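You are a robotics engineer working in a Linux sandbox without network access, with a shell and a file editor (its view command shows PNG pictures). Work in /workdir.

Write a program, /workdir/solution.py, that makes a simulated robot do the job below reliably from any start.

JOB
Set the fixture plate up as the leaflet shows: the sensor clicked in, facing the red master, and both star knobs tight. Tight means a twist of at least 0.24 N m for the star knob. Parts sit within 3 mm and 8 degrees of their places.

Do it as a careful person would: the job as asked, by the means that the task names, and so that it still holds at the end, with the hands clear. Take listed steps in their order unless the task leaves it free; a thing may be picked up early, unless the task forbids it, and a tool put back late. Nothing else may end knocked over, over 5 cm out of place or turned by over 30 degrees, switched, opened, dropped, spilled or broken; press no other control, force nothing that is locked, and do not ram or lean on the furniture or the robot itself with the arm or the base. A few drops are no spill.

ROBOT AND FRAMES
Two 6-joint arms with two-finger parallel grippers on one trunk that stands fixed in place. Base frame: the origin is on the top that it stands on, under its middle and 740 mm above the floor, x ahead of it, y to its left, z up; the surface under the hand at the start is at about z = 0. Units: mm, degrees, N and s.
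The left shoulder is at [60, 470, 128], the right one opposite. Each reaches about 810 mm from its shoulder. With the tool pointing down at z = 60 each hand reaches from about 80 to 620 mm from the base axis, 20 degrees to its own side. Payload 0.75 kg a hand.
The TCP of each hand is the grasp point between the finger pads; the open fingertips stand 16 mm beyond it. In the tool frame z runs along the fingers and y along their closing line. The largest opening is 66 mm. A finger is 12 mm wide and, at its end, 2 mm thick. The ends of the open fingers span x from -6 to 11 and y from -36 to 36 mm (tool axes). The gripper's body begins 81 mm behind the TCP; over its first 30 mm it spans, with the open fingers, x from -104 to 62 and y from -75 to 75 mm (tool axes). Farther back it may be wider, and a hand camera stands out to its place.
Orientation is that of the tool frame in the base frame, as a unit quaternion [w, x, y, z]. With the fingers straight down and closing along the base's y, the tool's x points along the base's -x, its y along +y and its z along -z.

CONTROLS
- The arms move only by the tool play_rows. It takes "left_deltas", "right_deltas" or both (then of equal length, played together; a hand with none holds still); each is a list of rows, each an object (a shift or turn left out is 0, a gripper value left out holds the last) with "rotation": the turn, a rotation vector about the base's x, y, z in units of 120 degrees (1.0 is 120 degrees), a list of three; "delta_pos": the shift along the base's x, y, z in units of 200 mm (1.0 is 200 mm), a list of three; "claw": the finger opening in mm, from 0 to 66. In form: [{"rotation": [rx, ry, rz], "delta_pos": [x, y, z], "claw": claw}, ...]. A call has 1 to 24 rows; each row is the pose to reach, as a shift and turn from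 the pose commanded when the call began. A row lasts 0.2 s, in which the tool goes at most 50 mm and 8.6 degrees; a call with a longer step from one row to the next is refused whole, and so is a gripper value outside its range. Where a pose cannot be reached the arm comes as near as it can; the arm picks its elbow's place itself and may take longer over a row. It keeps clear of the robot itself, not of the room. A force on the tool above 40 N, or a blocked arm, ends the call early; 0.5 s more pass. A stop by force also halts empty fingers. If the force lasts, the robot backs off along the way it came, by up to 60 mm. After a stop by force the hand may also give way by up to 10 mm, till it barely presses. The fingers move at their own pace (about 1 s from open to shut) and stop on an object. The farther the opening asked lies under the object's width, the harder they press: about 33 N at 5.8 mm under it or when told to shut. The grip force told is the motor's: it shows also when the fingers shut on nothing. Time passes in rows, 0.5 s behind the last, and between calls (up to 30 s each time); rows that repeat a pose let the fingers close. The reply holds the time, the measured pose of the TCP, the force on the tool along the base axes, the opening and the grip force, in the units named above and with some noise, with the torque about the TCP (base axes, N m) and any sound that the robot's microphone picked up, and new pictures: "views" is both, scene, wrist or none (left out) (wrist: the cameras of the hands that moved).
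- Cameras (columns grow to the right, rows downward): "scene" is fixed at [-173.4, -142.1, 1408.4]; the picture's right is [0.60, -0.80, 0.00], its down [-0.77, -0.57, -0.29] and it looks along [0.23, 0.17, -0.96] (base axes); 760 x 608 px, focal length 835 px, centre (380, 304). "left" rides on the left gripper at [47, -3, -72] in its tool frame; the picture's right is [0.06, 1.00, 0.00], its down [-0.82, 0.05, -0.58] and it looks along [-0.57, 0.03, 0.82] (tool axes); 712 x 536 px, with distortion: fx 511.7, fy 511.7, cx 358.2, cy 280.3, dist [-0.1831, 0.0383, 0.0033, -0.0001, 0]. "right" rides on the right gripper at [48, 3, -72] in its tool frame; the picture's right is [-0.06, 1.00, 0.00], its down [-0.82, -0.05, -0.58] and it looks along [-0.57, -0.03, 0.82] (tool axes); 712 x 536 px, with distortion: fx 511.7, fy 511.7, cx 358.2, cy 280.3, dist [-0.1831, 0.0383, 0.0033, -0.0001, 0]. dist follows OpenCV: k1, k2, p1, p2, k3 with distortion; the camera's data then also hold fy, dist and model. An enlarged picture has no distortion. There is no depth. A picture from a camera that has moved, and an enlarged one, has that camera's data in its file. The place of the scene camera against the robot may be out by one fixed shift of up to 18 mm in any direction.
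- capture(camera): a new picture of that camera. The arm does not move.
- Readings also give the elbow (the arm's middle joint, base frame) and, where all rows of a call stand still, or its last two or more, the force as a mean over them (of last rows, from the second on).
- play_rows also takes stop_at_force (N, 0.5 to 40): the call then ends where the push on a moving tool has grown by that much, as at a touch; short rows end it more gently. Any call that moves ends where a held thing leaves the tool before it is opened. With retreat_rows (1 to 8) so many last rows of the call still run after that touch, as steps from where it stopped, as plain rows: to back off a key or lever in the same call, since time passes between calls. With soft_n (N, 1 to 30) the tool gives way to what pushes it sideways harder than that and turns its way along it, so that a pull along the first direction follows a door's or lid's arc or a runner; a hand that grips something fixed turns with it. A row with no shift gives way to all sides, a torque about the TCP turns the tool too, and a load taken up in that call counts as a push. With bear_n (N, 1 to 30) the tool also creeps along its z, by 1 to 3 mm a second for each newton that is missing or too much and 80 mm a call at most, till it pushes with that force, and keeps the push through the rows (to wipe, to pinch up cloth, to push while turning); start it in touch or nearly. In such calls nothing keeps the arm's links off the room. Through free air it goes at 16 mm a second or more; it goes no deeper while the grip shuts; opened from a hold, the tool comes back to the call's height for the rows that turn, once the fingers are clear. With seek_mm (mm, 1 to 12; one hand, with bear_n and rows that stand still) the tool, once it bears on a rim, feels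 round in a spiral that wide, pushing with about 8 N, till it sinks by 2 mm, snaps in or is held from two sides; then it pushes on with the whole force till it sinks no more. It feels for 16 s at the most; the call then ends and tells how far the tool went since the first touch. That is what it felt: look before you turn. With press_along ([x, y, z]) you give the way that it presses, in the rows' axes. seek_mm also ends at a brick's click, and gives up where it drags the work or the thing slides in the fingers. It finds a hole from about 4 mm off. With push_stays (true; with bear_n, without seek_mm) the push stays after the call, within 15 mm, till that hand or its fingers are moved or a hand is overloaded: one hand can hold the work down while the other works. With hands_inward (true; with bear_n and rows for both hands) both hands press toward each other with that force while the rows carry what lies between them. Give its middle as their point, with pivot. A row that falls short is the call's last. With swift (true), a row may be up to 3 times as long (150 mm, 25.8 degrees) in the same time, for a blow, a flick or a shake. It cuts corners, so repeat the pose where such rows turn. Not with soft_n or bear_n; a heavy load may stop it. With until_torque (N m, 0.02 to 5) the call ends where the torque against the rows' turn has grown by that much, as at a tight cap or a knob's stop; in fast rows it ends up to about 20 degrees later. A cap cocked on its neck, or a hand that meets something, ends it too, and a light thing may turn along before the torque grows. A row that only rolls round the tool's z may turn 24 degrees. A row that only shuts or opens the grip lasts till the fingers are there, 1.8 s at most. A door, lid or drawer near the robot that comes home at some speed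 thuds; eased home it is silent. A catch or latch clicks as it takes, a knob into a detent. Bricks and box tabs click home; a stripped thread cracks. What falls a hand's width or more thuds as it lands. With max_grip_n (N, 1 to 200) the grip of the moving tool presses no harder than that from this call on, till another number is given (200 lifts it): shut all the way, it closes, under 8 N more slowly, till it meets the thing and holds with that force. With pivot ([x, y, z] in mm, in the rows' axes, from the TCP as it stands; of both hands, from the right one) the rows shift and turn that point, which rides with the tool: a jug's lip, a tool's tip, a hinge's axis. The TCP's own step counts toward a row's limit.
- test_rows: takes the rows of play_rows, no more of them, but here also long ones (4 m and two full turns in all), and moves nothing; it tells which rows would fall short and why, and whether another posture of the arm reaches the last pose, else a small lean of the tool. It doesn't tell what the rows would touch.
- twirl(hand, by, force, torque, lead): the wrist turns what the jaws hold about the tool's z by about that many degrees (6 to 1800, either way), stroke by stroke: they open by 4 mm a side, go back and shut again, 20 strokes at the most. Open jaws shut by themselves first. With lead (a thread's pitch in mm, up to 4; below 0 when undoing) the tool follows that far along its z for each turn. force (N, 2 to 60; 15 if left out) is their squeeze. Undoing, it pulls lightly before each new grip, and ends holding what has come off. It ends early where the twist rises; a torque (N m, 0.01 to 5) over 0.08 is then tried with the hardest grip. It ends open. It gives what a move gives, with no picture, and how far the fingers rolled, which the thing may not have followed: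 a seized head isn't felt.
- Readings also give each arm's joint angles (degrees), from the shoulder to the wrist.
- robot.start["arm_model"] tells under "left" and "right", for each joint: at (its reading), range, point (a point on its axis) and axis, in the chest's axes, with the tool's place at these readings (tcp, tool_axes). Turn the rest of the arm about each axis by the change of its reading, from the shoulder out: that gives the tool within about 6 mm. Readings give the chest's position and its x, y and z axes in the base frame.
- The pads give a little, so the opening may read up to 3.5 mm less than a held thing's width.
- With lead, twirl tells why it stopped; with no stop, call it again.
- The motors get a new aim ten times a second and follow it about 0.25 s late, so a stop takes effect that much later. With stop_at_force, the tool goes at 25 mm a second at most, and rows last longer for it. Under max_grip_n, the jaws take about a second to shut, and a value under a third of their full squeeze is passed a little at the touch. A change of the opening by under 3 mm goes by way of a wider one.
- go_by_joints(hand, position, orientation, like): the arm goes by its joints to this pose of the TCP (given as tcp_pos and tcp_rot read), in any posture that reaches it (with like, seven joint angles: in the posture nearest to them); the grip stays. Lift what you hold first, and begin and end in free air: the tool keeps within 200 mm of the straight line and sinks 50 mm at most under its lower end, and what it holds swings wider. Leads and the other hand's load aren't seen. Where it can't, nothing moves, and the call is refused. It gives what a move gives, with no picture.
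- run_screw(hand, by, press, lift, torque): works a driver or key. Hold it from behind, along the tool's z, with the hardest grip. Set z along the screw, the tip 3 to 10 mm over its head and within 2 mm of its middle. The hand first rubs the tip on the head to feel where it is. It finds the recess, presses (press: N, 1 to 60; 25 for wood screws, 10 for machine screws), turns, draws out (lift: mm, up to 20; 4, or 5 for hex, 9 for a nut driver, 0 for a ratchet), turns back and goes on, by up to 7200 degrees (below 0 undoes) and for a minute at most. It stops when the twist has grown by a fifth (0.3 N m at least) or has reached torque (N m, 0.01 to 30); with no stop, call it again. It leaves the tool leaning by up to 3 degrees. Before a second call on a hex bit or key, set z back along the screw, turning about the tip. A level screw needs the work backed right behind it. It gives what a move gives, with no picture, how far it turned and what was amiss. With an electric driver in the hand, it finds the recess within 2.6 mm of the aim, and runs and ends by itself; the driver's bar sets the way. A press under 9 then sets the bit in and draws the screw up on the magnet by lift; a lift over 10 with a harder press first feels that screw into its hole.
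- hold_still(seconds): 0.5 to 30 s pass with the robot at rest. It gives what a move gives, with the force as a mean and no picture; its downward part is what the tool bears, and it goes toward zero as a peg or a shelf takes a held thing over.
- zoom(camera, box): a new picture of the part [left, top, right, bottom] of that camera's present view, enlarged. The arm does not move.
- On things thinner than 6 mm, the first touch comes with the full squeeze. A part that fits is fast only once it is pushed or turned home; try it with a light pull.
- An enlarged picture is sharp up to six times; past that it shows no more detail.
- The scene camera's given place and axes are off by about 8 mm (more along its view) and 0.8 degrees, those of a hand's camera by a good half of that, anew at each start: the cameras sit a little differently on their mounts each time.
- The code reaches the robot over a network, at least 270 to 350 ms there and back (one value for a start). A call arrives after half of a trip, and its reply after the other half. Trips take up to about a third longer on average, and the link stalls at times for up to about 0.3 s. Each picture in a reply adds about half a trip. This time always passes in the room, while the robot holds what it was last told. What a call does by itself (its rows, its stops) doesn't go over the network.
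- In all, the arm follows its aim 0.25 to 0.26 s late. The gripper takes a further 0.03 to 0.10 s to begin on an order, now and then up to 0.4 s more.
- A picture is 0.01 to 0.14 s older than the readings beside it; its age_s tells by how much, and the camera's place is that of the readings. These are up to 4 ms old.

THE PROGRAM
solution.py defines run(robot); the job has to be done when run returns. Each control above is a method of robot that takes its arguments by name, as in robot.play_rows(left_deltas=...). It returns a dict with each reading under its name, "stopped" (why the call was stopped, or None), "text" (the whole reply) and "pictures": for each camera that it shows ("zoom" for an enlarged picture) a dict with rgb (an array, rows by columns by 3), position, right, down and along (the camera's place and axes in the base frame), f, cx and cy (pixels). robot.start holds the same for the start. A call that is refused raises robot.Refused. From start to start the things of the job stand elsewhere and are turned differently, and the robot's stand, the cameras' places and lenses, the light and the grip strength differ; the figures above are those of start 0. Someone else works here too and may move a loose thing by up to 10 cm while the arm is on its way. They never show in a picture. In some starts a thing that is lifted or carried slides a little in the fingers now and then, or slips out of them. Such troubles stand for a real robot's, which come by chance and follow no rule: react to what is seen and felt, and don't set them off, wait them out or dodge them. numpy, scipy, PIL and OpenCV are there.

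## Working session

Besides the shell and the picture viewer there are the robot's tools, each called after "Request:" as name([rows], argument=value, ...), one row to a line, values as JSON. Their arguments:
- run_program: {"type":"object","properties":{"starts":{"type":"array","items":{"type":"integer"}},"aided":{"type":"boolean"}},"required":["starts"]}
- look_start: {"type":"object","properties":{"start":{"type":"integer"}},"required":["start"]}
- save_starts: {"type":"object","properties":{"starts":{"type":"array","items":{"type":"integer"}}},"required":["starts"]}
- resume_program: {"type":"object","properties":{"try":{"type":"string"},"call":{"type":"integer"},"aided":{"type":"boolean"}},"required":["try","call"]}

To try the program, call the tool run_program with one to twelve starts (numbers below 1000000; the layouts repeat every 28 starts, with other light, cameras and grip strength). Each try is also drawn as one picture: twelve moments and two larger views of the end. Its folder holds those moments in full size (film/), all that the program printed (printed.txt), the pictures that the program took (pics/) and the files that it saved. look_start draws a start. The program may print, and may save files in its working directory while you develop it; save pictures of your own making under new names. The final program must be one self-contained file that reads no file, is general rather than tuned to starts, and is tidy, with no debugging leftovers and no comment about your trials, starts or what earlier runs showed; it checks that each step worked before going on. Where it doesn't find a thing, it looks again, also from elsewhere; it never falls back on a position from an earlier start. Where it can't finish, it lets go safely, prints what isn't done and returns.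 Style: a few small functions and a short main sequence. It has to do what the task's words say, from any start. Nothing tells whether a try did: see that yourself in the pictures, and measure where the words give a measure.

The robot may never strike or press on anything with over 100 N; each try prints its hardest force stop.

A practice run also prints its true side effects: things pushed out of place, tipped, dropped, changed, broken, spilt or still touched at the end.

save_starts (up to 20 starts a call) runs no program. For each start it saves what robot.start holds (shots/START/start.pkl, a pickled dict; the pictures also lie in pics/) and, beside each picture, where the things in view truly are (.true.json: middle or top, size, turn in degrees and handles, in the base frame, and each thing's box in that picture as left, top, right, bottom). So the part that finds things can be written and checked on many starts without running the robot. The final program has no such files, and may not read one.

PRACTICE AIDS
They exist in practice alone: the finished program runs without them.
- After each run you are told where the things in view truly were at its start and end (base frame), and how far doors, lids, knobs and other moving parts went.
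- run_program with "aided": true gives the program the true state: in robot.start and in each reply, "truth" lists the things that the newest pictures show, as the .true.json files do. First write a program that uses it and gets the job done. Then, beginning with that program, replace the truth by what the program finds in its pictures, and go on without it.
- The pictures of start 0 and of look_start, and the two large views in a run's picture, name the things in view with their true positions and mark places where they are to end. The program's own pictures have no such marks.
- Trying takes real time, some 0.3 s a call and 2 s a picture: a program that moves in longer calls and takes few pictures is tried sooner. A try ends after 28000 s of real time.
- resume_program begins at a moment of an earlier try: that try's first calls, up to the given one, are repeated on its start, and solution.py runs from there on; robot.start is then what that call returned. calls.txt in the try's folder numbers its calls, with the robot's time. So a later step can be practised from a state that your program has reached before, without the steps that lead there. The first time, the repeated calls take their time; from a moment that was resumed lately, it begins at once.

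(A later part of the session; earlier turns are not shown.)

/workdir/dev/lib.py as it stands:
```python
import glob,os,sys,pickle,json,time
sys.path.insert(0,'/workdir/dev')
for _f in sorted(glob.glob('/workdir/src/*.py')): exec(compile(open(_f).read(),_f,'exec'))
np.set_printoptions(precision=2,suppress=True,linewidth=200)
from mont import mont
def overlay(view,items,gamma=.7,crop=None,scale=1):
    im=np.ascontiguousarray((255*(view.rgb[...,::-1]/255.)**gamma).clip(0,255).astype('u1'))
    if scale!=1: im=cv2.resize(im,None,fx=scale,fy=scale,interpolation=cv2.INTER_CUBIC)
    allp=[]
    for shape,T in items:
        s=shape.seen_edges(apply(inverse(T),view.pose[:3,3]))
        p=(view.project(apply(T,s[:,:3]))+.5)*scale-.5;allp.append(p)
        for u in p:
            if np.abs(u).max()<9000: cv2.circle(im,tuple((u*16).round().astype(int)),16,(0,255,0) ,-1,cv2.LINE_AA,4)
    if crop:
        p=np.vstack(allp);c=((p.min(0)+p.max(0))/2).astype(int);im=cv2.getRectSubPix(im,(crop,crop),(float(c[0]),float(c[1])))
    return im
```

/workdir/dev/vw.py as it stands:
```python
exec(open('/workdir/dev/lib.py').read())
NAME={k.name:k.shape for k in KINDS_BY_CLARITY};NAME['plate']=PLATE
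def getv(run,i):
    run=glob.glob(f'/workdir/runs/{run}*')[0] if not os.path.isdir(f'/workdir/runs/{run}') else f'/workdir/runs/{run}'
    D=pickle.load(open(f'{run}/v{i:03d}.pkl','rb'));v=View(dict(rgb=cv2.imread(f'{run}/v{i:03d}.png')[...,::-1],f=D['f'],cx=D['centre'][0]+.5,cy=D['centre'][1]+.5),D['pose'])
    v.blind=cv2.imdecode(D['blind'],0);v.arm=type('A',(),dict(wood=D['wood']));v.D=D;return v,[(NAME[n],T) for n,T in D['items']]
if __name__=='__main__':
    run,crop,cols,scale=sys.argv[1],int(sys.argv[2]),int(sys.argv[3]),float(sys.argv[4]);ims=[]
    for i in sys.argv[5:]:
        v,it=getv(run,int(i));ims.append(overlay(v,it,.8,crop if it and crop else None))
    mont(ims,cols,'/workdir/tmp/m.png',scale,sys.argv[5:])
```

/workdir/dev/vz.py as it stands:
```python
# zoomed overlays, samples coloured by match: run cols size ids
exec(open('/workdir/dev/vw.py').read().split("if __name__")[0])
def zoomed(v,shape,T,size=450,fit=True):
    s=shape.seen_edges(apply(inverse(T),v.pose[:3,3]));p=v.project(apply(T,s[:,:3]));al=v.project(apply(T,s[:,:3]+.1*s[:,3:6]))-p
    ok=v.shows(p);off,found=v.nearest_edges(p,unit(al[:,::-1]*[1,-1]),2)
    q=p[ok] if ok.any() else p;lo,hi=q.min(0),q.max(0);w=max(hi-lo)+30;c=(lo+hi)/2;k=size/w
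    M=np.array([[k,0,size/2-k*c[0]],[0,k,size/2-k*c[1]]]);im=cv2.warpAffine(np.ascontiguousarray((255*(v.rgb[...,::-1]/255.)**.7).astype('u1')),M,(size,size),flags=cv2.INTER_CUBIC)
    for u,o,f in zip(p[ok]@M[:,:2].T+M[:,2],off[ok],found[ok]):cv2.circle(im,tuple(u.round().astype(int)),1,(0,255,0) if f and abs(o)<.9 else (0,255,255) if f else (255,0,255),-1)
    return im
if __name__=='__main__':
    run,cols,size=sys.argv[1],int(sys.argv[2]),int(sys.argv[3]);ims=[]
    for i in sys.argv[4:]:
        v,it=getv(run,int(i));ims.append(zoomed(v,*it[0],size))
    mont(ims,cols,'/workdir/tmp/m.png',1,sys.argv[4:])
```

Request:
run_program(starts=[0,9])

```text
start 0: the program ran to its end; ended at 2947 s after 1519 calls; force stops 27, the hardest at 48 N; side effects: none; picture: runs/019_start0/film.png
truly, at the start (base frame, mm): rest pin middle [171.0, 34.0, 12.0], turned 150.0 degrees; rest pin middle [300.0, 328.0, 12.0], turned -37.0 degrees; rest pin middle [421.0, 122.0, 12.0], turned 123.0 degrees; heel post middle [144.0, 332.0, 27.0], turned -8.0 degrees; heel post middle [217.0, 62.0, 27.0], turned 45.0 degrees; orange corner locator middle [365.0, 232.0, 12.0], turned -130.0 degrees; blue corner locator middle [437.0, -42.0, 12.0], turned -150.0 degrees; blue corner locator middle [403.0, 315.0, 12.0], turned 99.0 degrees; blue corner locator middle [470.0, 85.0, 12.0], turned -4.0 degrees; sensor holder middle [219.0, 493.0, 14.0], turned 94.0 degrees; setting master middle [224.0, -361.0, 26.0], turned 18.0 degrees; clamp strap middle [197.0, -159.0, 6.0], turned -86.0 degrees; clamp strap middle [92.0, -111.0, 6.0], turned -46.0 degrees; part sensor middle [252.0, 429.0, 21.0], turned -165.0 degrees; star knob middle [267.0, -183.0,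 13.0], turned 6.0 degrees; star knob middle [480.0, -255.0, 13.0], turned 180.0 degrees
truly, at the end (base frame, mm): rest pin middle [300.0, -42.0, 32.0], turned -159.0 degrees; rest pin middle [276.0, 42.0, 32.0], turned -161.0 degrees; rest pin middle [324.0, 42.0, 32.0], turned 38.0 degrees; heel post middle [300.0, 102.0, 48.0], turned 120.0 degrees; heel post middle [300.0, -102.0, 48.0], turned 120.0 degrees; orange corner locator middle [263.0, 52.0, 44.0], turned -90.0 degrees; blue corner locator middle [337.0, -52.0, 44.0], turned 90.0 degrees; blue corner locator middle [263.0, -52.0, 44.0], turned 0.0 degrees; blue corner locator middle [337.0, 52.0, 44.0], turned 180.0 degrees; sensor holder middle [362.0, 0.0, 46.0], turned -90.0 degrees; setting master middle [299.0, -1.0, 70.0], turned -90.0 degrees; clamp strap middle [300.0, -73.0, 70.0], turned 90.0 degrees; clamp strap middle [300.0, 74.0, 70.0], turned -90.0 degrees; part sensor middle [362.0, 0.0, 59.0], turned -89.0 degrees; star knob middle [300.0, -72.0, 94.0], turned 180.0 degrees; star knob middle [102.0, -2.0, 13.0], turned 121.0 degrees
are from after the stop); the commanded pose is now the measured one.
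Step 8: the right arm was stopped: stopped in row 2 (right hand): the force on the tool passed its limit at 42 N (the readings are from after the stop); the commanded pose is now the measured one.
Step 8: the right arm was stopped: stopped in row 2 (right hand): the force on the tool passed its limit at 40 N (the readings are from after the stop); the commanded pose is now the measured one.
Step 8: the right arm was stopped: stopped in row 2 (right hand): the force on the tool passed its limit at 40 N (the readings are from after the stop); the commanded pose is now the measured one.
Step 8: the right arm was stopped: stopped in row 2 (right hand): the force on the tool passed its limit at 43 N (the readings are from after the stop); the commanded pose is now the measured one.
Step 8: the right arm was stopped: stopped in row 2 (right hand): the force on the tool passed its limit at 40 N (the readings are from after the stop); the commanded pose is now the measured one.
Step 8: the right arm was stopped: stopped in row 2 (right hand): the force on the tool passed its limit at 40 N (the readings are from after the stop); the commanded pose is now the measured one.
Step 8: the right arm was stopped: stopped in row 2 (right hand): the force on the tool passed its limit at 46 N (the readings are from after the stop); the commanded pose is now the measured one.
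Step 8: the right arm was stopped: stopped in row 2 (right hand): the force on the tool passed its limit at 45 N (the readings are from after the stop); the commanded pose is now the measured one.
Step 8: the right arm was stopped: stopped in row 2 (right hand): the force on the tool passed its limit at 45 N (the readings are from after the stop); the commanded pose is now the measured one.
Step 8: the right arm was stopped: stopped in row 2 (right hand): the force on the tool passed its limit at 45 N (the readings are from after the stop); the commanded pose is now the measured one.
Step 8: the right arm was stopped: stopped in row 2 (right hand): the force on the tool passed its limit at 40 N (the readings are from after the stop); the commanded pose is now the measured one.
Step 8: the right arm was stopped: stopped in row 2 (right hand): the force on the tool passed its limit at 40 N (the readings are from after the stop); the commanded pose is now the measured one.
Stopped: too much has gone wrong.
Not done: star knob, star knob.

start 9: the program ran to its end; ended at 2176 s after 761 calls; force stops 0; side effects: none; picture: runs/019_start9/film.png
truly, at the start (base frame, mm): rest pin middle [82.0, 338.0, 12.0], turned 99.0 degrees; rest pin middle [376.0, 234.0, 12.0], turned 93.0 degrees; rest pin middle [118.0, 310.0, 12.0], turned 6.0 degrees; heel post middle [417.0, 326.0, 27.0], turned -80.0 degrees; heel post middle [218.0, 57.0, 27.0], turned 45.0 degrees; orange corner locator middle [55.0, 220.0, 12.0], turned -142.0 degrees; blue corner locator middle [330.0, 215.0, 12.0], turned 179.0 degrees; blue corner locator middle [418.0, 168.0, 12.0], turned -152.0 degrees; blue corner locator middle [300.0, 336.0, 12.0], turned 60.0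 degrees; sensor holder middle [438.0, -52.0, 14.0], turned -16.0 degrees; setting master middle [215.0, -379.0, 26.0], turned -130.0 degrees; clamp strap middle [129.0, 18.0, 6.0], turned -129.0 degrees; clamp strap middle [404.0, -249.0, 6.0], turned 58.0 degrees; part sensor middle [124.0, 142.0, 21.0], turned 102.0 degrees; star knob middle [455.0, -110.0, 13.0], turned 59.0 degrees; star knob middle [260.0, -219.0, 13.0], turned 89.0 degrees
truly, at the end (base frame, mm): heel post middle [300.0, -102.0, 48.0], turned -63.0 degrees; heel post middle [300.0, 102.0, 48.0], turned 116.0 degrees; orange corner locator middle [264.0, 52.0, 44.0], turned -90.0 degrees; blue corner locator middle [337.0, 52.0, 44.0], turned -180.0 degrees; blue corner locator middle [337.0, -52.0, 44.0], turned 90.0 degrees; blue corner locator middle [263.0, -52.0, 44.0], turned 0.0 degrees; sensor holder middle [362.0, 0.0, 46.0], turned -90.0 degrees; setting master middle [301.0, 1.0, 70.0], turned -90.0 degrees; clamp strap middle [300.0, 73.0, 70.0], turned -90.0 degrees; clamp strap middle [301.0, -73.0, 70.0], turned 90.0 degrees; part sensor middle [362.0, 0.0, 59.0], turned -90.0 degrees; star knob middle [300.0, -72.0, 88.0], turned -131.0 degrees; star knob middle [300.0, 72.0, 88.0], turned 166.0 degrees; pin rack middle [230.0, 290.0, 9.0], turned -90.0 degrees
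Step 5: the heel post is not seen where it was.
Step 5: the heel post is not seen where it was.
Step 5: the heel post is not seen where it was.
Step 5: the heel post is not seen where it was.
Step 5: the heel post is not seen where it was.
Step 5: the heel post is not seen where it was.
Step 5: the heel post is not seen where it was.
Step 5: the heel post is not seen where it was.
Step 5: the heel post is not seen where it was.
Step 5: the heel post is not seen where it was.
Step 5: the heel post lies otherwise than it seemed.
Step 5: the heel post lies otherwise than it seemed.
Step 7: the right arm was stopped: stopped in row 8 (right hand): the arm was blocked; the commanded pose is now the measured one.
Step 7: play_rows was refused: the rows must be a list of 1 to 24 entries.
Step 7: play_rows was refused: the rows must be a list of 1 to 24 entries.
Step 7: play_rows was refused: the rows must be a list of 1 to 24 entries.
Step 7: play_rows was refused: the rows must be a list of 1 to 24 entries.
Step 7: play_rows was refused: the rows must be a list of 1 to 24 entries.
Step 7: play_rows was refused: the rows must be a list of 1 to 24 entries.
Step 7: play_rows was refused: the rows must be a list of 1 to 24 entries.
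Step 7: the clamp strap is not seen where it was.
The fixture is set up.
```

```bash
cd /workdir; tail -1 runs/019_start9/log.txt; tail -1 runs/019_start0/log.txt; grep -n "==.*knob" runs/019_start9/log.txt runs/019_start0/log.txt | head -5;  awk '/==.*knob/{f=1} f' runs/019_start9/log.txt | cut -c1-420 | head -50; echo; awk '/==.*knob/{f=1} f' runs/019_start0/log.txt | cut -c1-330 | head -48
```

```text
end 2175 s sim 754 calls 2731 s real 253 cpu
end 2947 s sim 1518 calls 4132 s real 364 cpu
runs/019_start9/log.txt:377:== 1491 star knob right final 0.05 [450.4 -112.6 0.0] 0 > [295.6 -73.8 76.0] 0 tilt 0 0 w 29
runs/019_start9/log.txt:397:== 1770 star knob right STOP 6.10 [254.0 -221.0 0.0] 0 > [110.0 -0.0 0.0] 0 tilt 0 0 w 29
runs/019_start9/log.txt:406:== 1812 star knob left final 0.05 [110.6 0.5 0.0] 0 > [296.5 70.2 76.0] 0 tilt 0 0 w 29
runs/019_start0/log.txt:232:== 1214 star knob right final 0.05 [272.7 -185.6 0.0] 0 > [306.5 -75.7 76.0] 0 tilt 0 0 w 29
runs/019_start0/log.txt:247:== 1298 star knob right final 0.38 [306.5 -75.7 76.0] 0 > [306.5 -75.7 76.0] 0 tilt 0 0 w 29
== 1491 star knob right final 0.05 [450.4 -112.6 0.0] 0 > [295.6 -73.8 76.0] 0 tilt 0 0 w 29
  sight 0.49 184 [0.3 -0.9 -0.8] [-0.4 -0.1 0.3] #115
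  sight 0.43 191 [0.0 0.2 -0.3] [-0.4 0.0 0.0] #116
  creep [-0.1 0.5 -0.3] [-0.0 0.2 -0.1]
  short [-3.4 -2.5 -20.2] [-1.4 1.6 -0.1] [44.2 42.6 61.7 -2.9 76.3 -13.6] stops so far: 1
  took 27.10 27.10
  measure_load 0.50 111 [-0.5 0.2 -0.2] [-0.1 -0.6 -0.3] #117
  plate_in 0.49 283 [-0.1 0.7 0.4] [-0.2 0.0 -0.1] #118
  creep [0.2 0.6 -0.3] [-0.7 0.2 0.1]
  play_rows {'bear_n': 4} [0.5 -0.2 6.6] [-0.5 0.1 0.1] F [-2.7 -3.1 10.4] w 27.10 q6 -143.85 None stops so far: 1
  play_rows {'bear_n': 4} [1.6 -1.0 4.2] [0.7 1.9 60.3] F [-0.7 -2.5 9.7] w 25.40 q6 155.02 None stops so far: 1
  look #119
  twirl {'by': 720, 'lead': 1.25, 'torque': 0.35} [2.1 0.6 8.0] [0.5 2.1 63.0] F [-1.9 -6.6 -0.7] w 40.20 q6 152.49 None stops so far: 1 | fingers rolled: 540.0 | strokes: 7
  look #120
  twirl {'by': 720, 'lead': 1.25, 'torque': 0.35} [1.1 -1.7 4.0] [0.2 2.9 56.0] F [-0.5 -2.6 -0.8] w 63.40 q6 159.19 None stops so far: 1 | fingers rolled: 720.0 | strokes: 5
  look #121
  twirl {'by': 720, 'lead': 1.25, 'torque': 0.35} [1.8 -1.4 3.3] [0.8 3.1 68.7] F [0.4 0.6 0.1] w 64.60 q6 146.26 None stops so far: 1 | fingers rolled: 543.0 | strokes: 6
  look #122
  twirl {'by': 720, 'lead': 1.25, 'torque': 0.35} [2.9 -2.1 3.3] [-4.2 0.2 -98.2] F [-0.6 -1.5 -1.0] w 44.60 q6 -46.78 the twist at the wrist rose to the torque asked for stops so far: 1 | fingers rolled: 37.0 | strokes: 2 | stopped: the twist at the wrist rose to the torque asked for
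  look #123
== 1770 star knob right STOP 6.10 [254.0 -221.0 0.0] 0 > [110.0 -0.0 0.0] 0 tilt 0 0 w 29
  short [-0.6 1.5 14.2] [-1.7 -1.7 0.0] [55.4 -0.5 118.4 -5.4 60.4 28.4] stops so far: 1
  sight 0.50 184 [-0.3 -0.3 -0.2] [-0.2 0.0 -0.3] #124
  sight 0.46 191 [0.2 0.5 -0.2] [-0.2 0.1 0.1] #125
  creep [-0.8 -2.3 -1.6] [-0.4 0.4 0.3]
  took 27.00 27.00
  measure_load 0.47 117 [0.0 -0.8 0.3] [0.4 -0.4 0.1] #126
  creep [0.6 0.5 1.0] [0.4 -0.0 0.0]
  short [-0.4 -2.2 -20.6] [-1.4 0.1 0.2] [85.0 29.7 81.5 -2.3 68.3 85.3] stops so far: 1
== 1812 star knob left final 0.05 [110.6 0.5 0.0] 0 > [296.5 70.2 76.0] 0 tilt 0 0 w 29
  short [1.4 7.4 16.8] [2.6 1.2 0.1] [-4.5 -12.1 99.6 0.6 91.3 -4.4] stops so far: 1
  sight 0.47 197 [1.1 -0.0 -0.1] [-0.1 0.2 -1.0] #127
  sight 0.50 195 [-0.5 0.1 0.1] [-0.2 0.2 0.7] #128
  creep [-0.7 -1.1 0.8] [0.7 0.3 0.2]
  short [-0.5 4.0 -14.9] [1.5 0.2 -0.1] [-83.8 30.1 82.4 2.1 69.6 -86.1] stops so far: 1
  took 27.00 27.00
  measure_load 0.49 109 [-0.3 0.3 0.3] [-0.7 -0.2 0.1] #129
  plate_in 0.70 363 [0.5 1.1 0.3] [-0.1 0.2 0.1] #130
  creep [-0.4 -1.0 -2.1] [-0.1 -0.3 -0.1]
  play_rows {'bear_n': 4} [-0.4 -1.0 7.3] [-0.2 -0.3 -0.1] F [0.3 -2.3 2.6] w 27.00 q6 -146.95 None stops so far: 1
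  play_rows {'bear_n': 4} [-1.8 -1.6 6.3] [0.3 -1.2 60.5] F [-1.2 -0.6 7.2] w 27.00 q6 152.01 None stops so far: 1
  look #131
  twirl {'by': 720, 'lead': 1.25, 'torque': 0.35} [-0.4 -2.4 8.6] [0.6 -2.4 79.3] F [2.1 -4.5 0.8] w 65.70 q6 132.68 None stops so far: 1 | fingers rolled: 296.0 | strokes: 6
  look #132
  twirl {'by': 720, 'lead': 1.25, 'torque': 0.35} [-0.6 -2.3 4.4] [0.7 -2.1 52.5] F [-1.0 0.7 0.1] w 48.30 q6 159.45 None stops so far: 1 | fingers rolled: 645.0 | strokes: 6
  look #133
  twirl {'by': 720, 'lead': 1.25, 'torque': 0.35} [-2.5 -0.8 5.3] [1.2 -1.9 51.9] F [-0.2 0.1 0.0] w 66.00 q6 160.03 None stops so far: 1 | fingers rolled: 710.0 | strokes: 5
  look #134
  twirl {'by': 720, 'lead': 1.25, 'torque': 0.35} [0.6 -1.3 -0.0] [0.7 -3.9 122.2] F [-0.9 2.3 -0.7] w 66.00 q6 89.59 the twist at the wrist rose to the torque asked for stops so far: 1 | fingers rolled: 126.0 | strokes: 3 | stopped: the twist at the wrist rose to the torque asked for
  look #135

== 1214 star knob right final 0.05 [272.7 -185.6 0.0] 0 > [306.5 -75.7 76.0] 0 tilt 0 0 w 29
  sight 0.56 183 [-0.6 -0.4 0.2] [-0.1 0.1 -0.2] #87
  sight 0.46 192 [0.2 -0.1 -0.1] [-0.3 0.2 0.1] #88
  creep [-0.3 -1.3 -0.9] [-0.6 0.1 0.3]
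  took 26.70 26.70
  measure_load 0.49 109 [-0.7 -0.3 0.4] [-0.0 -0.5 -0.0] #89
  plate_in 0.52 223 [-0.5 -1.1 -0.2] [0.1 -0.1 0.5] #90
  creep [0.4 1.1 -1.4] [0.1 0.1 0.2]
  play_rows {'bear_n': 4} [0.4 1.1 8.1] [0.3 -0.0 0.2] F [3.7 6.3 3.5] w 26.70 q6 -144.49 None 
  play_rows {'bear_n': 4} [2.8 -0.7 6.2] [0.7 -0.6 60.7] F [0.0 1.4 8.9] w 26.70 q6 154.74 None 
  look #91
  twirl {'by': 720, 'lead': 1.25, 'torque': 0.35} [2.6 -1.6 7.8] [0.3 0.6 56.4] F [2.1 4.1 2.7] w 28.80 q6 158.77 the arm has no room for the strokes fingers rolled: 44.0 | strokes: 3 | stopped: the arm has no room for the strokes
  look #92
  play_rows {} [3.7 -6.4 28.2] [-1.1 2.5 55.3] F [0.7 1.1 1.8] w 7.90 q6 159.72 stopped in row 6 (right hand): the force on the tool passed its limit at 40 N (the readings are from after the stop); the commanded pose is now the measured one stops so far: 1, the hardest at 40 N | stopped in row 6 (right hand): the force on the to
!! 1298 Step 8: the right arm was stopped: stopped in row 6 (right hand): the force on the tool passed its limit at 40 N (the readings are from after the stop); the commanded pose is now the measured one.
== 1298 star knob right final 0.38 [306.5 -75.7 76.0] 0 > [306.5 -75.7 76.0] 0 tilt 0 0 w 29
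  sight 0.54 196 [0.2 0.1 6.5] [0.3 -1.2 5.8] #93
  sight 0.53 197 [0.0 0.0 0.2] [0.3 0.2 0.5] #94
  creep [-0.6 -1.1 -1.0] [0.7 -0.3 -0.1]
  short [-3.5 -1.7 -24.8] [-2.3 1.5 0.3] [59.0 22.2 80.6 0.7 78.2 -149.9] stops so far: 1, the hardest at 40 N
  took 27.30 26.90
!! 1326 Step 8: the star knob has left the right hand.
identify 2 1345 2 views 5 s knob NONE
identify 3 1363 4 views 2 s knob[315.3 -69.9 47.0]93
== 1363 star knob right final 0.05 [484.6 -261.3 0.0] 0 > [306.5 -75.7 76.0] 0 tilt 0 0 w 29
  sight 0.58 179 [0.0 -0.3 0.4] [-0.3 0.2 -0.2] #95
  sight 0.53 195 [-0.1 -0.2 -0.1] [-0.4 0.1 0.2] #96
  creep [0.5 0.8 -0.1] [-0.4 0.9 0.1]
  took 26.70 26.70
  measure_load 0.50 111 [-0.4 -0.4 0.2] [-0.0 0.3 0.1] #97
  plate_in 0.52 247 [-0.6 -1.1 -0.1] [0.1 -0.1 0.4] #98
  short [1.1 1.3 14.4] [1.2 -1.0 -0.1] [58.9 20.8 80.8 0.3 76.5 -143.4] stops so far: 1, the hardest at 40 N
  play_rows {} [1.9 2.4 27.1] [1.4 -0.9 -0.2] F [-1.7 -0.9 2.5] w 25.50 q6 -143.41 stopped in row 2 (right hand): the force on the tool passed its limit at 42 N (the readings are from after the stop); the commanded pose is now the measured one stops so far: 2, the hardest at 42 N | stopped in row 2 (right hand): the force on the
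!! 1403 Step 8: the right arm was stopped: stopped in row 2 (right hand): the force on the tool passed its limit at 42 N (the readings are from after the stop); the commanded pose is now the measured one.
put_aside
  creep [1.2 1.5 -0.5] [-0.4 0.1 -0.1]
  play_rows {'bear_n': 2} [-190.0 80.6 -76.3] [-0.1 0.1 155.2] F [0.9 -0.1 1.9] w 25.50 q6 86.12 None stops so far: 2, the hardest at 42 N
  short [-1.6 -3.3 -16.7] [-1.8 0.2 -0.1] [84.0 28.6 81.4 1.3 71.8 86.3] stops so far: 2, the hardest at 42 N
== 1425 star knob right final 0.05 [110.7 3.0 0.0] 0 > [306.5 -75.7 76.0] 0 tilt 0 0 w 29
  sight 0.50 179 [-2.0 -5.7 0.1] [-0.4 0.2 -1.3] #99
  sight 0.50 189 [0.0 0.1 0.2] [-0.2 0.2 -0.0] #100
  creep [0.1 -1.0 -0.3] [-1.0 0.3 -0.1]
  took 26.90 26.90
  short [-1.1 7.0 14.8] [-2.8 1.9 -0.4] [65.5 29.7 40.2 1.4 115.8 -74.9] stops so far: 2, the hardest at 42 N
  measure_load 0.49 114 [0.4 -0.3 0.1] [0.3 -1.0 -0.1] #101
  plate_in 0.53 236 [-0.5 -1.6 -0.1] [0.2 -0.1 0.4] #102
  short [2.2 0.8 14.8] [1.3 -1.1 -0.3] [58.3 21.0 80.0 1.4 77.8 -144.1] stops so far: 2, the hardest at 42 N
  play_rows {} [3.2 1.6 25.2] [1.3 -0.8 -0.4] F [-0.3 -0.4 1.1] w 25.30 q6 -144.14 stopped in row 2 (right hand): the force on the tool passed its limit at 41 N (the readings are from after the stop); the commanded pose is now the measured one stops so far: 3, the hardest at 42 N | stopped in row 2 (right hand): the force on the
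```

```bash
cd /workdir; export OMP_NUM_THREADS=1 OPENBLAS_NUM_THREADS=1; grep -v -E "^  (short|creep)|alike" runs/019_start9/log.txt | awk '/==.*knob/{exit} 1' | sed -e 's/stopped in row . (.* hand): it sank and bears again.*went/SANK/' -e 's/play_rows //' | cut -c1-175 | awk '/^==/{n++} n>=10' | head -120
```

```text
== 836 heel post left final 0.05 [214.3 55.7 12.0] 0 > [296.7 100.2 32.0] 0 tilt 0 0 w 18
  sight 0.80 157 [0.1 0.6 0.5] [0.0 -0.1 0.0] #55
  sight 0.79 165 [-0.0 -0.3 -0.2] [-0.1 0.0 -0.6] #56
  took 16.60 16.60
  measure_load 0.57 94 [-0.2 0.2 0.3] [0.1 -0.2 -0.0] #57
  plate_in 0.57 141 [0.2 1.1 -0.2] [0.1 -0.0 0.1] #58
  {'bear_n': 12} [0.4 -1.2 1.6] [-0.2 -0.1 -0.2] F [-1.4 2.5 11.0] w 16.60 q6 -134.66 None 
  plate_in 0.66 155 [0.1 0.8 -0.2] [0.1 -0.1 0.2] #59
  check_seated 0.68 168 [0.4 -0.6 0.9] [-0.3 0.3 -0.0] #60
== 884 heel post left final 1.93 [416.5 323.5 12.0] 0 > [295.4 -103.8 32.0] 0 tilt 22 22 w 18
  sight 0.35 96 [-0.7 0.2 -0.5] [-0.6 0.8 0.1] #61
!! 888 Step 5: the heel post is not seen where it was.
identify 2 908 2 views 1 s post[416.1 323.4 27.0]0
== 908 heel post left final 1.93 [416.1 323.4 12.0] 0 > [295.4 -103.8 32.0] 0 tilt 22 22 w 18
  sight 0.40 102 [0.9 0.8 -0.3] [0.3 -1.1 0.0] #62
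!! 915 Step 5: the heel post is not seen where it was.
identify 3 930 2 views 1 s post[416.5 323.6 27.0]0
== 930 heel post left final 1.93 [416.5 323.6 12.0] 0 > [295.4 -103.8 32.0] 0 tilt 22 22 w 18
  sight 0.38 104 [0.5 0.4 -0.3] [-0.0 -1.2 -0.1] #63
!! 942 Step 5: the heel post is not seen where it was.
identify 4 951 2 views 1 s post[416.0 323.3 27.0]0
== 951 heel post left final 1.93 [416.0 323.3 12.0] 0 > [295.4 -103.8 32.0] 0 tilt 22 22 w 18
  sight 0.34 96 [0.1 0.3 -0.4] [-0.7 0.7 0.0] #64
!! 956 Step 5: the heel post is not seen where it was.
identify 5 965 2 views 1 s post[415.7 323.1 27.0]0
== 965 heel post left final 1.93 [415.7 323.1 12.0] 0 > [295.4 -103.8 32.0] 0 tilt 22 22 w 18
  sight 0.38 106 [1.2 0.9 -0.3] [-0.2 -1.1 -0.1] #65
!! 970 Step 5: the heel post is not seen where it was.
identify 6 992 2 views 1 s post[416.2 323.2 27.0]0
== 992 heel post left final 1.93 [416.2 323.2 12.0] 0 > [295.4 -103.8 32.0] 0 tilt 22 22 w 18
  sight 0.39 102 [0.4 0.9 -0.3] [0.2 -1.2 0.1] #66
!! 1008 Step 5: the heel post is not seen where it was.
identify 7 1018 2 views 1 s post[415.9 323.0 27.0]0
== 1018 heel post left final 1.93 [415.9 323.0 12.0] 0 > [295.4 -103.8 32.0] 0 tilt 22 22 w 18
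  sight 0.37 96 [-0.1 0.6 -0.5] [-0.6 0.8 0.3] #67
!! 1024 Step 5: the heel post is not seen where it was.
identify 8 1033 2 views 1 s post[415.8 323.3 27.0]0
== 1033 heel post left final 1.93 [415.8 323.3 12.0] 0 > [295.4 -103.8 32.0] 0 tilt 22 22 w 18
  sight 0.36 96 [0.3 0.6 -0.1] [-0.6 0.5 0.2] #68
!! 1039 Step 5: the heel post is not seen where it was.
identify 9 1049 2 views 1 s post[415.9 323.5 27.0]0
== 1049 heel post left final 1.93 [415.9 323.5 12.0] 0 > [295.4 -103.8 32.0] 0 tilt 22 22 w 18
  sight 0.36 108 [0.9 0.6 -0.3] [-0.1 -1.0 0.2] #69
!! 1057 Step 5: the heel post is not seen where it was.
identify 10 1071 2 views 1 s post[416.0 323.6 27.0]0
== 1071 heel post left final 1.93 [416.0 323.6 12.0] 0 > [295.4 -103.8 32.0] 0 tilt 22 22 w 18
  sight 0.39 104 [1.0 0.4 -0.3] [-0.1 -1.2 0.0] #70
!! 1079 Step 5: the heel post is not seen where it was.
identify 11 1090 2 views 1 s post[415.6 323.5 27.0]0
== 1090 heel post left final 1.93 [415.6 323.5 12.0] 0 > [295.4 -103.8 32.0] 0 tilt 22 22 w 18
  sight 0.39 96 [0.5 0.5 -0.1] [0.2 0.7 -0.0] #71
!! 1097 Step 5: the heel post lies otherwise than it seemed.
== 1097 heel post left STOP 28.80 [416.2 324.3 43.4] 178 > [90.6 -69.4 9.0] 90 tilt 51 38 w 18
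  sight 0.60 166 [0.5 -1.0 -1.2] [-1.3 -1.5 -0.1] #72
  sight 0.59 166 [0.2 0.0 0.1] [0.1 0.1 -1.0] #73
  took 16.80 16.80
  measure_load 0.61 113 [-0.2 0.5 0.2] [0.1 -0.1 0.3] #74
== 1146 heel post right final 11.03 [91.4 -70.9 9.0] 90 > [295.4 -103.8 32.0] 0 tilt 37 52 w 18
  sight 0.59 172 [-5.3 6.6 1.1] [0.1 -0.1 -0.1] #75
!! 1158 Step 5: the heel post lies otherwise than it seemed.
== 1158 heel post right final 11.36 [64.5 -86.0 9.0] 90 > [295.4 -103.8 32.0] 0 tilt 37 52 w 18
  sight 0.55 171 [-1.1 -0.5 0.8] [0.1 -0.0 -0.1] #76
  sight 0.67 165 [-0.0 -0.5 -0.2] [-0.0 0.1 0.2] #77
  took 16.90 16.90
  measure_load 0.57 114 [-0.7 0.1 1.1] [0.3 0.1 -0.0] #78
  plate_in 0.62 409 [-0.0 -0.1 0.0] [-0.2 0.1 0.0] #79
  {'bear_n': 12} [2.0 1.9 0.8] [-0.3 -0.9 -0.4] F [-6.0 -7.9 11.9] w 16.80 q6 -53.57 None 
  plate_in 0.59 354 [-0.2 0.3 -0.1] [-0.1 -0.0 -0.1] #80
  check_seated 0.53 166 [-0.2 0.2 0.9] [-0.3 0.6 -0.0] #81
check 0.69/110 0.74/116 0.72/110 0.79/422 0.83/442 0.83/375 0.73/463 0.65/397 0.59/344 0.57/289
== 1238 master right final 0.05 [207.8 -381.8 0.0] 0 > [296.0 -1.8 44.0] 0 tilt 0 0 w 28
  sight 0.76 176 [0.2 0.8 -0.8] [-0.0 0.2 0.1] #82
  sight 0.72 168 [0.1 -0.2 0.1] [-0.0 -0.0 -0.0] #83
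  took 27.40 27.40
  measure_load 0.74 95 [-0.3 2.5 0.1] [13.1 -0.9 0.3] #84
  plate_in 0.61 261 [-0.1 0.8 -0.0] [0.0 0.0 -0.1] #85
  {'bear_n': 12} [0.0 -0.4 3.4] [-0.0 -0.3 -0.7] F [1.6 3.0 14.4] w 27.40 q6 -22.42 None 
  {'bear_n': 12, 'seek_mm': 4} [0.2 0.1 -1.1] [0.7 -1.0 -0.1] F [-1.6 -3.5 -1.1] w 27.40 q6 -22.56 SANK since the first touch: [0.3, 0.4, -4.6] | stopped in row 4 (right hand)
  plate_in 0.60 694 [0.2 1.6 -0.4] [-0.2 0.0 -0.1] #86
  check_seated 0.70 172 [0.6 0.5 -0.5] [0.3 0.1 0.2] #87
  {} [14.0 -64.7 243.2] [-3.9 -1.7 -168.1] F [-2.8 -4.1 -7.0] w 66.00 q6 141.70 stopped in row 8 (right hand): the arm was blocked; the commanded pose is now the measured one 
!! 1315 Step 7: the right arm was stopped: stopped in row 8 (right hand): the arm was blocked; the commanded pose is now the measured one.
check 0.00/0 0.00/0 0.00/0 0.00/0 0.00/0 0.80/304 0.77/316 0.47/318 0.00/0 0.41/202 0.85/274
== 1321 clamp strap left final 1.49 [123.1 16.3 0.0] 0 > [296.5 70.2 64.0] 0 tilt 0 0 w 22
  sight 0.80 188 [0.2 -0.0 0.0] [0.0 -0.2 -0.0] #88
  sight 0.80 188 [0.0 -0.1 0.1] [0.2 -0.1 -0.0] #89
  took 21.40 21.40
  measure_load 0.73 156 [-0.3 -0.2 -0.3] [-1.1 -0.1 -0.1] #90
  plate_in 0.55 310 [0.7 0.6 -0.5] [-0.2 0.2 -0.0] #91
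  {'bear_n': 12} [-0.4 -1.0 0.1] [-1.2 -0.8 0.3] F [-0.6 0.0 10.9] w 21.40 q6 27.66 None stops so far: 1
  plate_in 0.54 751 [0.6 0.3 -0.7] [-0.2 0.2 -0.1] #92
  check_seated 0.82 174 [-0.1 -1.2 0.2] [-0.1 0.3 0.3] #93
== 1367 clamp strap right final 1.49 [399.3 -251.7 0.0] 0 > [295.6 -73.8 64.0] 0 tilt 0 0 w 22
  sight 0.85 254 [-1.5 2.8 -0.4] [-0.2 -0.8 0.3] #94
  sight 0.86 254 [0.4 -0.1 -0.1] [-0.2 -0.6 0.1] #95
!! 1378 Step 7: was refused: the rows must be a list of 1 to 24 entries.
== 1378 clamp strap right final 2.81 [398.3 -249.0 -0.4] 1 > [295.6 -73.8 64.0] 0 tilt 1 0 w 22
  sight 0.87 254 [0.9 -0.0 -0.0] [-0.1 -0.4 0.1] #96
  sight 0.87 254 [-0.5 -0.4 0.1] [-0.1 -0.2 -0.0] #97
!! 1384 Step 7: was refused: the rows must be a list of 1 to 24 entries.
== 1384 clamp strap right final 3.12 [398.8 -249.5 -0.4] 2 > [295.6 -73.8 64.0] 0 tilt 2 0 w 22
  sight 0.87 254 [0.2 0.3 -0.0] [0.0 -0.1 0.0] #98
  sight 0.87 254 [0.1 0.0 0.1] [0.0 -0.1 0.0] #99
!! 1390 Step 7: was refused: the rows must be a list of 1 to 24 entries.
== 1390 clamp strap right final 3.17 [399.1 -249.1 -0.3] 2 > [295.6 -73.8 64.0] 0 tilt 2 0 w 22
  sight 0.85 171 [0.4 0.3 0.1] [-0.1 -0.2 0.1] #100
  sight 0.84 159 [-0.8 -0.1 0.0] [-0.1 -0.2 -0.0] #101
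!! 1396 Step 7: was refused: the rows must be a list of 1 to 24 entries.
== 1396 clamp strap right final 3.37 [398.7 -249.0 -0.2] 3 > [295.6 -73.8 64.0] 0 tilt 3 0 w 22
  sight 0.79 115 [0.8 -0.2 0.1] [-0.1 -0.2 -0.2] #102
  sight 0.78 95 [-0.2 0.2 0.1] [-0.0 -0.1 0.2] #103
!! 1402 Step 7: was refused: the rows must be a list of 1 to 24 entries.
== 1402 clamp strap right final 3.52 [399.3 -249.0 -0.0] 3 > [295.6 -73.8 64.0] 0 tilt 3 0 w 22
  sight 0.70 62 [0.3 -0.6 0.1] [0.1 -0.0 0.8] #104
  sight 0.66 58 [0.1 0.1 0.0] [0.1 -0.1 0.2] #105
!! 1407 Step 7: was refused: the rows must be a list of 1 to 24 entries.
== 1407 clamp strap right final 3.54 [399.7 -249.4 0.1] 3 > [295.6 -73.8 64.0] 0 tilt 3 0 w 22
  sight 0.55 26 [-0.3 0.2 -0.0] [0.0 0.0 -0.7] #106
  sight 0.56 15 [-0.1 0.2 -0.0] [-0.0 0.0 0.5] #107
!! 1416 Step 7: was refused: the rows must be a list of 1 to 24 entries.
```

```bash
cd /workdir; export OMP_NUM_THREADS=1 OPENBLAS_NUM_THREADS=1; awk '/^== 1367/{f=1} /^== 1384/{exit} f' runs/019_start9/log.txt | cut -c1-200; grep -B4 "^!! 1315" runs/019_start9/log.txt | cut -c1-200;  awk '/^== 1407/{f=1} /^== 1491/{exit} f' runs/019_start9/log.txt | cut -c1-200; python3 dev/vz.py 019_start9 4 380 61 72 75 77 84 115 117 125; cp tmp/m.png tmp/m1.png;  python3 dev/vw.py 019_start9 0 4 .45 61 94 119 120 121 122 123 135
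```

```text
== 1367 clamp strap right final 1.49 [399.3 -251.7 0.0] 0 > [295.6 -73.8 64.0] 0 tilt 0 0 w 22
  short [5.0 -5.0 14.1] [1.3 -1.2 -0.2] [3.2 -12.8 101.1 3.6 90.5 0.8] stops so far: 1
  short [-54.8 171.3 258.5] [10.8 14.9 -126.5] [50.8 32.8 20.5 8.6 116.8 124.3] right hand out of reach, approached as far as the arm can: row 2 (row 2: joint 3, 5 at its end (1 is at the shoulder); s
  sight 0.85 254 [-1.5 2.8 -0.4] [-0.2 -0.8 0.3] #94
   alike 0.85
   alike 0.85
  short [-50.9 168.6 280.8] [11.1 15.2 -126.2] [50.6 33.6 19.6 8.8 117.3 123.6] right hand out of reach, approached as far as the arm can: row 1 (row 1: joint 3, 5 at its end (1 is at the shoulder); s
  sight 0.86 254 [0.4 -0.1 -0.1] [-0.2 -0.6 0.1] #95
   alike 0.86
   alike 0.86
!! 1378 Step 7: play_rows was refused: the rows must be a list of 1 to 24 entries.
== 1378 clamp strap right final 2.81 [398.3 -249.0 -0.4] 1 > [295.6 -73.8 64.0] 0 tilt 1 0 w 22
  short [-41.4 166.6 242.9] [10.9 13.9 -120.7] [49.8 35.0 19.2 8.6 117.7 117.0] right hand out of reach, approached as far as the arm can: row 2 (row 2: joint 3, 5 at its end (1 is at the shoulder); s
  sight 0.87 254 [0.9 -0.0 -0.0] [-0.1 -0.4 0.1] #96
   alike 0.87
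   alike 0.87
  short [-42.2 166.5 268.0] [11.4 14.2 -120.6] [49.7 35.0 19.2 8.6 117.6 116.7] right hand out of reach, approached as far as the arm can: row 1 (row 1: joint 3, 5 at its end (1 is at the shoulder); s
  sight 0.87 254 [-0.5 -0.4 0.1] [-0.1 -0.2 -0.0] #97
   alike 0.87
   alike 0.87
!! 1384 Step 7: play_rows was refused: the rows must be a list of 1 to 24 entries.
  plate_in 0.60 694 [0.2 1.6 -0.4] [-0.2 0.0 -0.1] #86
  check_seated 0.70 172 [0.6 0.5 -0.5] [0.3 0.1 0.2] #87
  short [31.0 48.6 31.0] [-26.3 11.8 5.8] [55.0 35.3 21.6 14.1 113.2 126.0] 
  play_rows {} [14.0 -64.7 243.2] [-3.9 -1.7 -168.1] F [-2.8 -4.1 -7.0] w 66.00 q6 141.70 stopped in row 8 (right hand): the arm was blocked; the commanded pose is now the measured one right hand out 
!! 1315 Step 7: the right arm was stopped: stopped in row 8 (right hand): the arm was blocked; the commanded pose is now the measured one.
== 1407 clamp strap right final 3.54 [399.7 -249.4 0.1] 3 > [295.6 -73.8 64.0] 0 tilt 3 0 w 22
  short [-10.3 154.6 214.4] [10.7 11.7 -100.5] [46.7 37.3 21.0 7.2 116.5 91.2] right hand out of reach, approached as far as the arm can: row 1 (row 1: joint 3, 5 at its end (1 is at the shoulder); sh
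  sight 0.55 26 [-0.3 0.2 -0.0] [0.0 0.0 -0.7] #106
   alike 0.36
   alike 0.00
  short [-10.1 154.2 238.7] [10.7 11.2 -99.5] [46.7 37.2 21.2 6.7 116.4 90.6] right hand out of reach, approached as far as the arm can: row 1 (row 1: joint 3, 5 at its end (1 is at the shoulder); sho
  sight 0.56 15 [-0.1 0.2 -0.0] [-0.0 0.0 0.5] #107
   alike 0.57
   alike 0.00
  short [-7.8 145.8 234.1] [8.5 11.2 -99.1] [46.7 40.4 18.1 7.1 118.2 89.8] right hand out of reach, approached as far as the arm can: row 1 (row 1: joint 3, 5 at its end (1 is at the shoulder); short
  short [-10.1 148.8 255.5] [10.1 11.2 -98.5] [46.7 38.1 20.0 6.8 117.0 89.0] right hand out of reach, approached as far as the arm can: row 1 (row 1: joint 3, 5 at its end (1 is at the shoulder); sho
!! 1416 Step 7: play_rows was refused: the rows must be a list of 1 to 24 entries.
== 1416 clamp strap right final 3.51 [399.3 -249.0 0.0] 3 > [295.6 -73.8 64.0] 0 tilt 3 0 w 22
  short [-0.4 154.8 194.0] [8.2 10.6 -95.3] [46.2 40.7 18.8 6.6 117.7 85.3] right hand out of reach, approached as far as the arm can: row 1 (row 1: joint 3, 5 at its end (1 is at the shoulder); short
  sight 0.00 0 [0.0 0.0 0.0] [0.0 0.0 -0.0] #108
   alike 0.00
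   alike 0.00
!! 1418 Step 7: the clamp strap is not seen where it was.
  short [12.0 -3.1 -53.5] [-22.7 -12.4 39.0] [46.1 39.6 18.3 6.8 118.1 86.3] right hand out of reach, approached as far as the arm can: row 1 (row 1: joint 3, 5 at its end (1 is at the shoulder); shor
  short [35.6 103.5 -8.5] [34.8 9.2 -121.3] [46.1 37.8 20.9 6.1 116.4 82.8] right hand out of reach, approached as far as the arm can: row 1 (row 1: joint 3, 5 at its end (1 is at the shoulder); short
identify 12 1431 2 views 1 s strap[398.5 -252.7 6.0]0
== 1431 clamp strap right final 1.49 [399.6 -251.0 0.0] 0 > [295.6 -73.8 64.0] 0 tilt 0 0 w 22
  sight 0.85 188 [-0.4 0.4 -0.7] [-0.4 0.2 -0.1] #109
   alike 0.85
   alike 0.65
  sight 0.84 186 [0.4 -0.3 -0.3] [-0.1 0.0 -0.0] #110
   alike 0.68
   alike 0.51
  creep [0.9 0.7 1.0] [-0.4 0.6 -0.0]
  took 21.20 21.20
  short [7.0 3.6 12.4] [1.7 -0.9 0.0] [60.1 21.2 77.9 -2.5 76.8 -29.2] stops so far: 1
  measure_load 0.71 158 [-0.5 0.7 -0.5] [1.1 -0.1 0.1] #111
  plate_in 0.54 319 [-0.3 -0.2 -0.3] [0.1 0.0 -0.2] #112
  creep [0.6 1.7 0.7] [-0.5 -0.1 0.0]
  play_rows {'bear_n': 12} [0.7 1.5 -0.6] [-0.2 -0.4 -0.0] F [-2.7 -5.4 10.8] w 21.20 q6 -27.60 None stops so far: 1
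  short [-0.7 -2.7 -17.7] [-1.9 1.2 0.0] [60.9 24.0 77.4 -3.4 79.6 -27.9] stops so far: 1
  plate_in 0.54 697 [0.0 -0.2 0.1] [0.0 0.2 -0.0] #113
  check_seated 0.74 169 [0.5 1.0 -0.6] [0.2 0.3 -0.1] #114
  short [5.1 -0.4 -2.9] [-6.7 -3.0 9.5] [68.1 40.5 14.9 -0.4 104.8 139.9] right hand out of reach, approached as far as the arm can: row 22 (row 22: the arm is stretched; short by 10.0 mm and 7.0 degr
check 0.00/0 0.00/0 0.00/0 0.76/343 0.78/309 0.71/297 0.71/350 0.70/424 0.44/8 0.41/7 0.77/475 0.71/397 0.73/406
```

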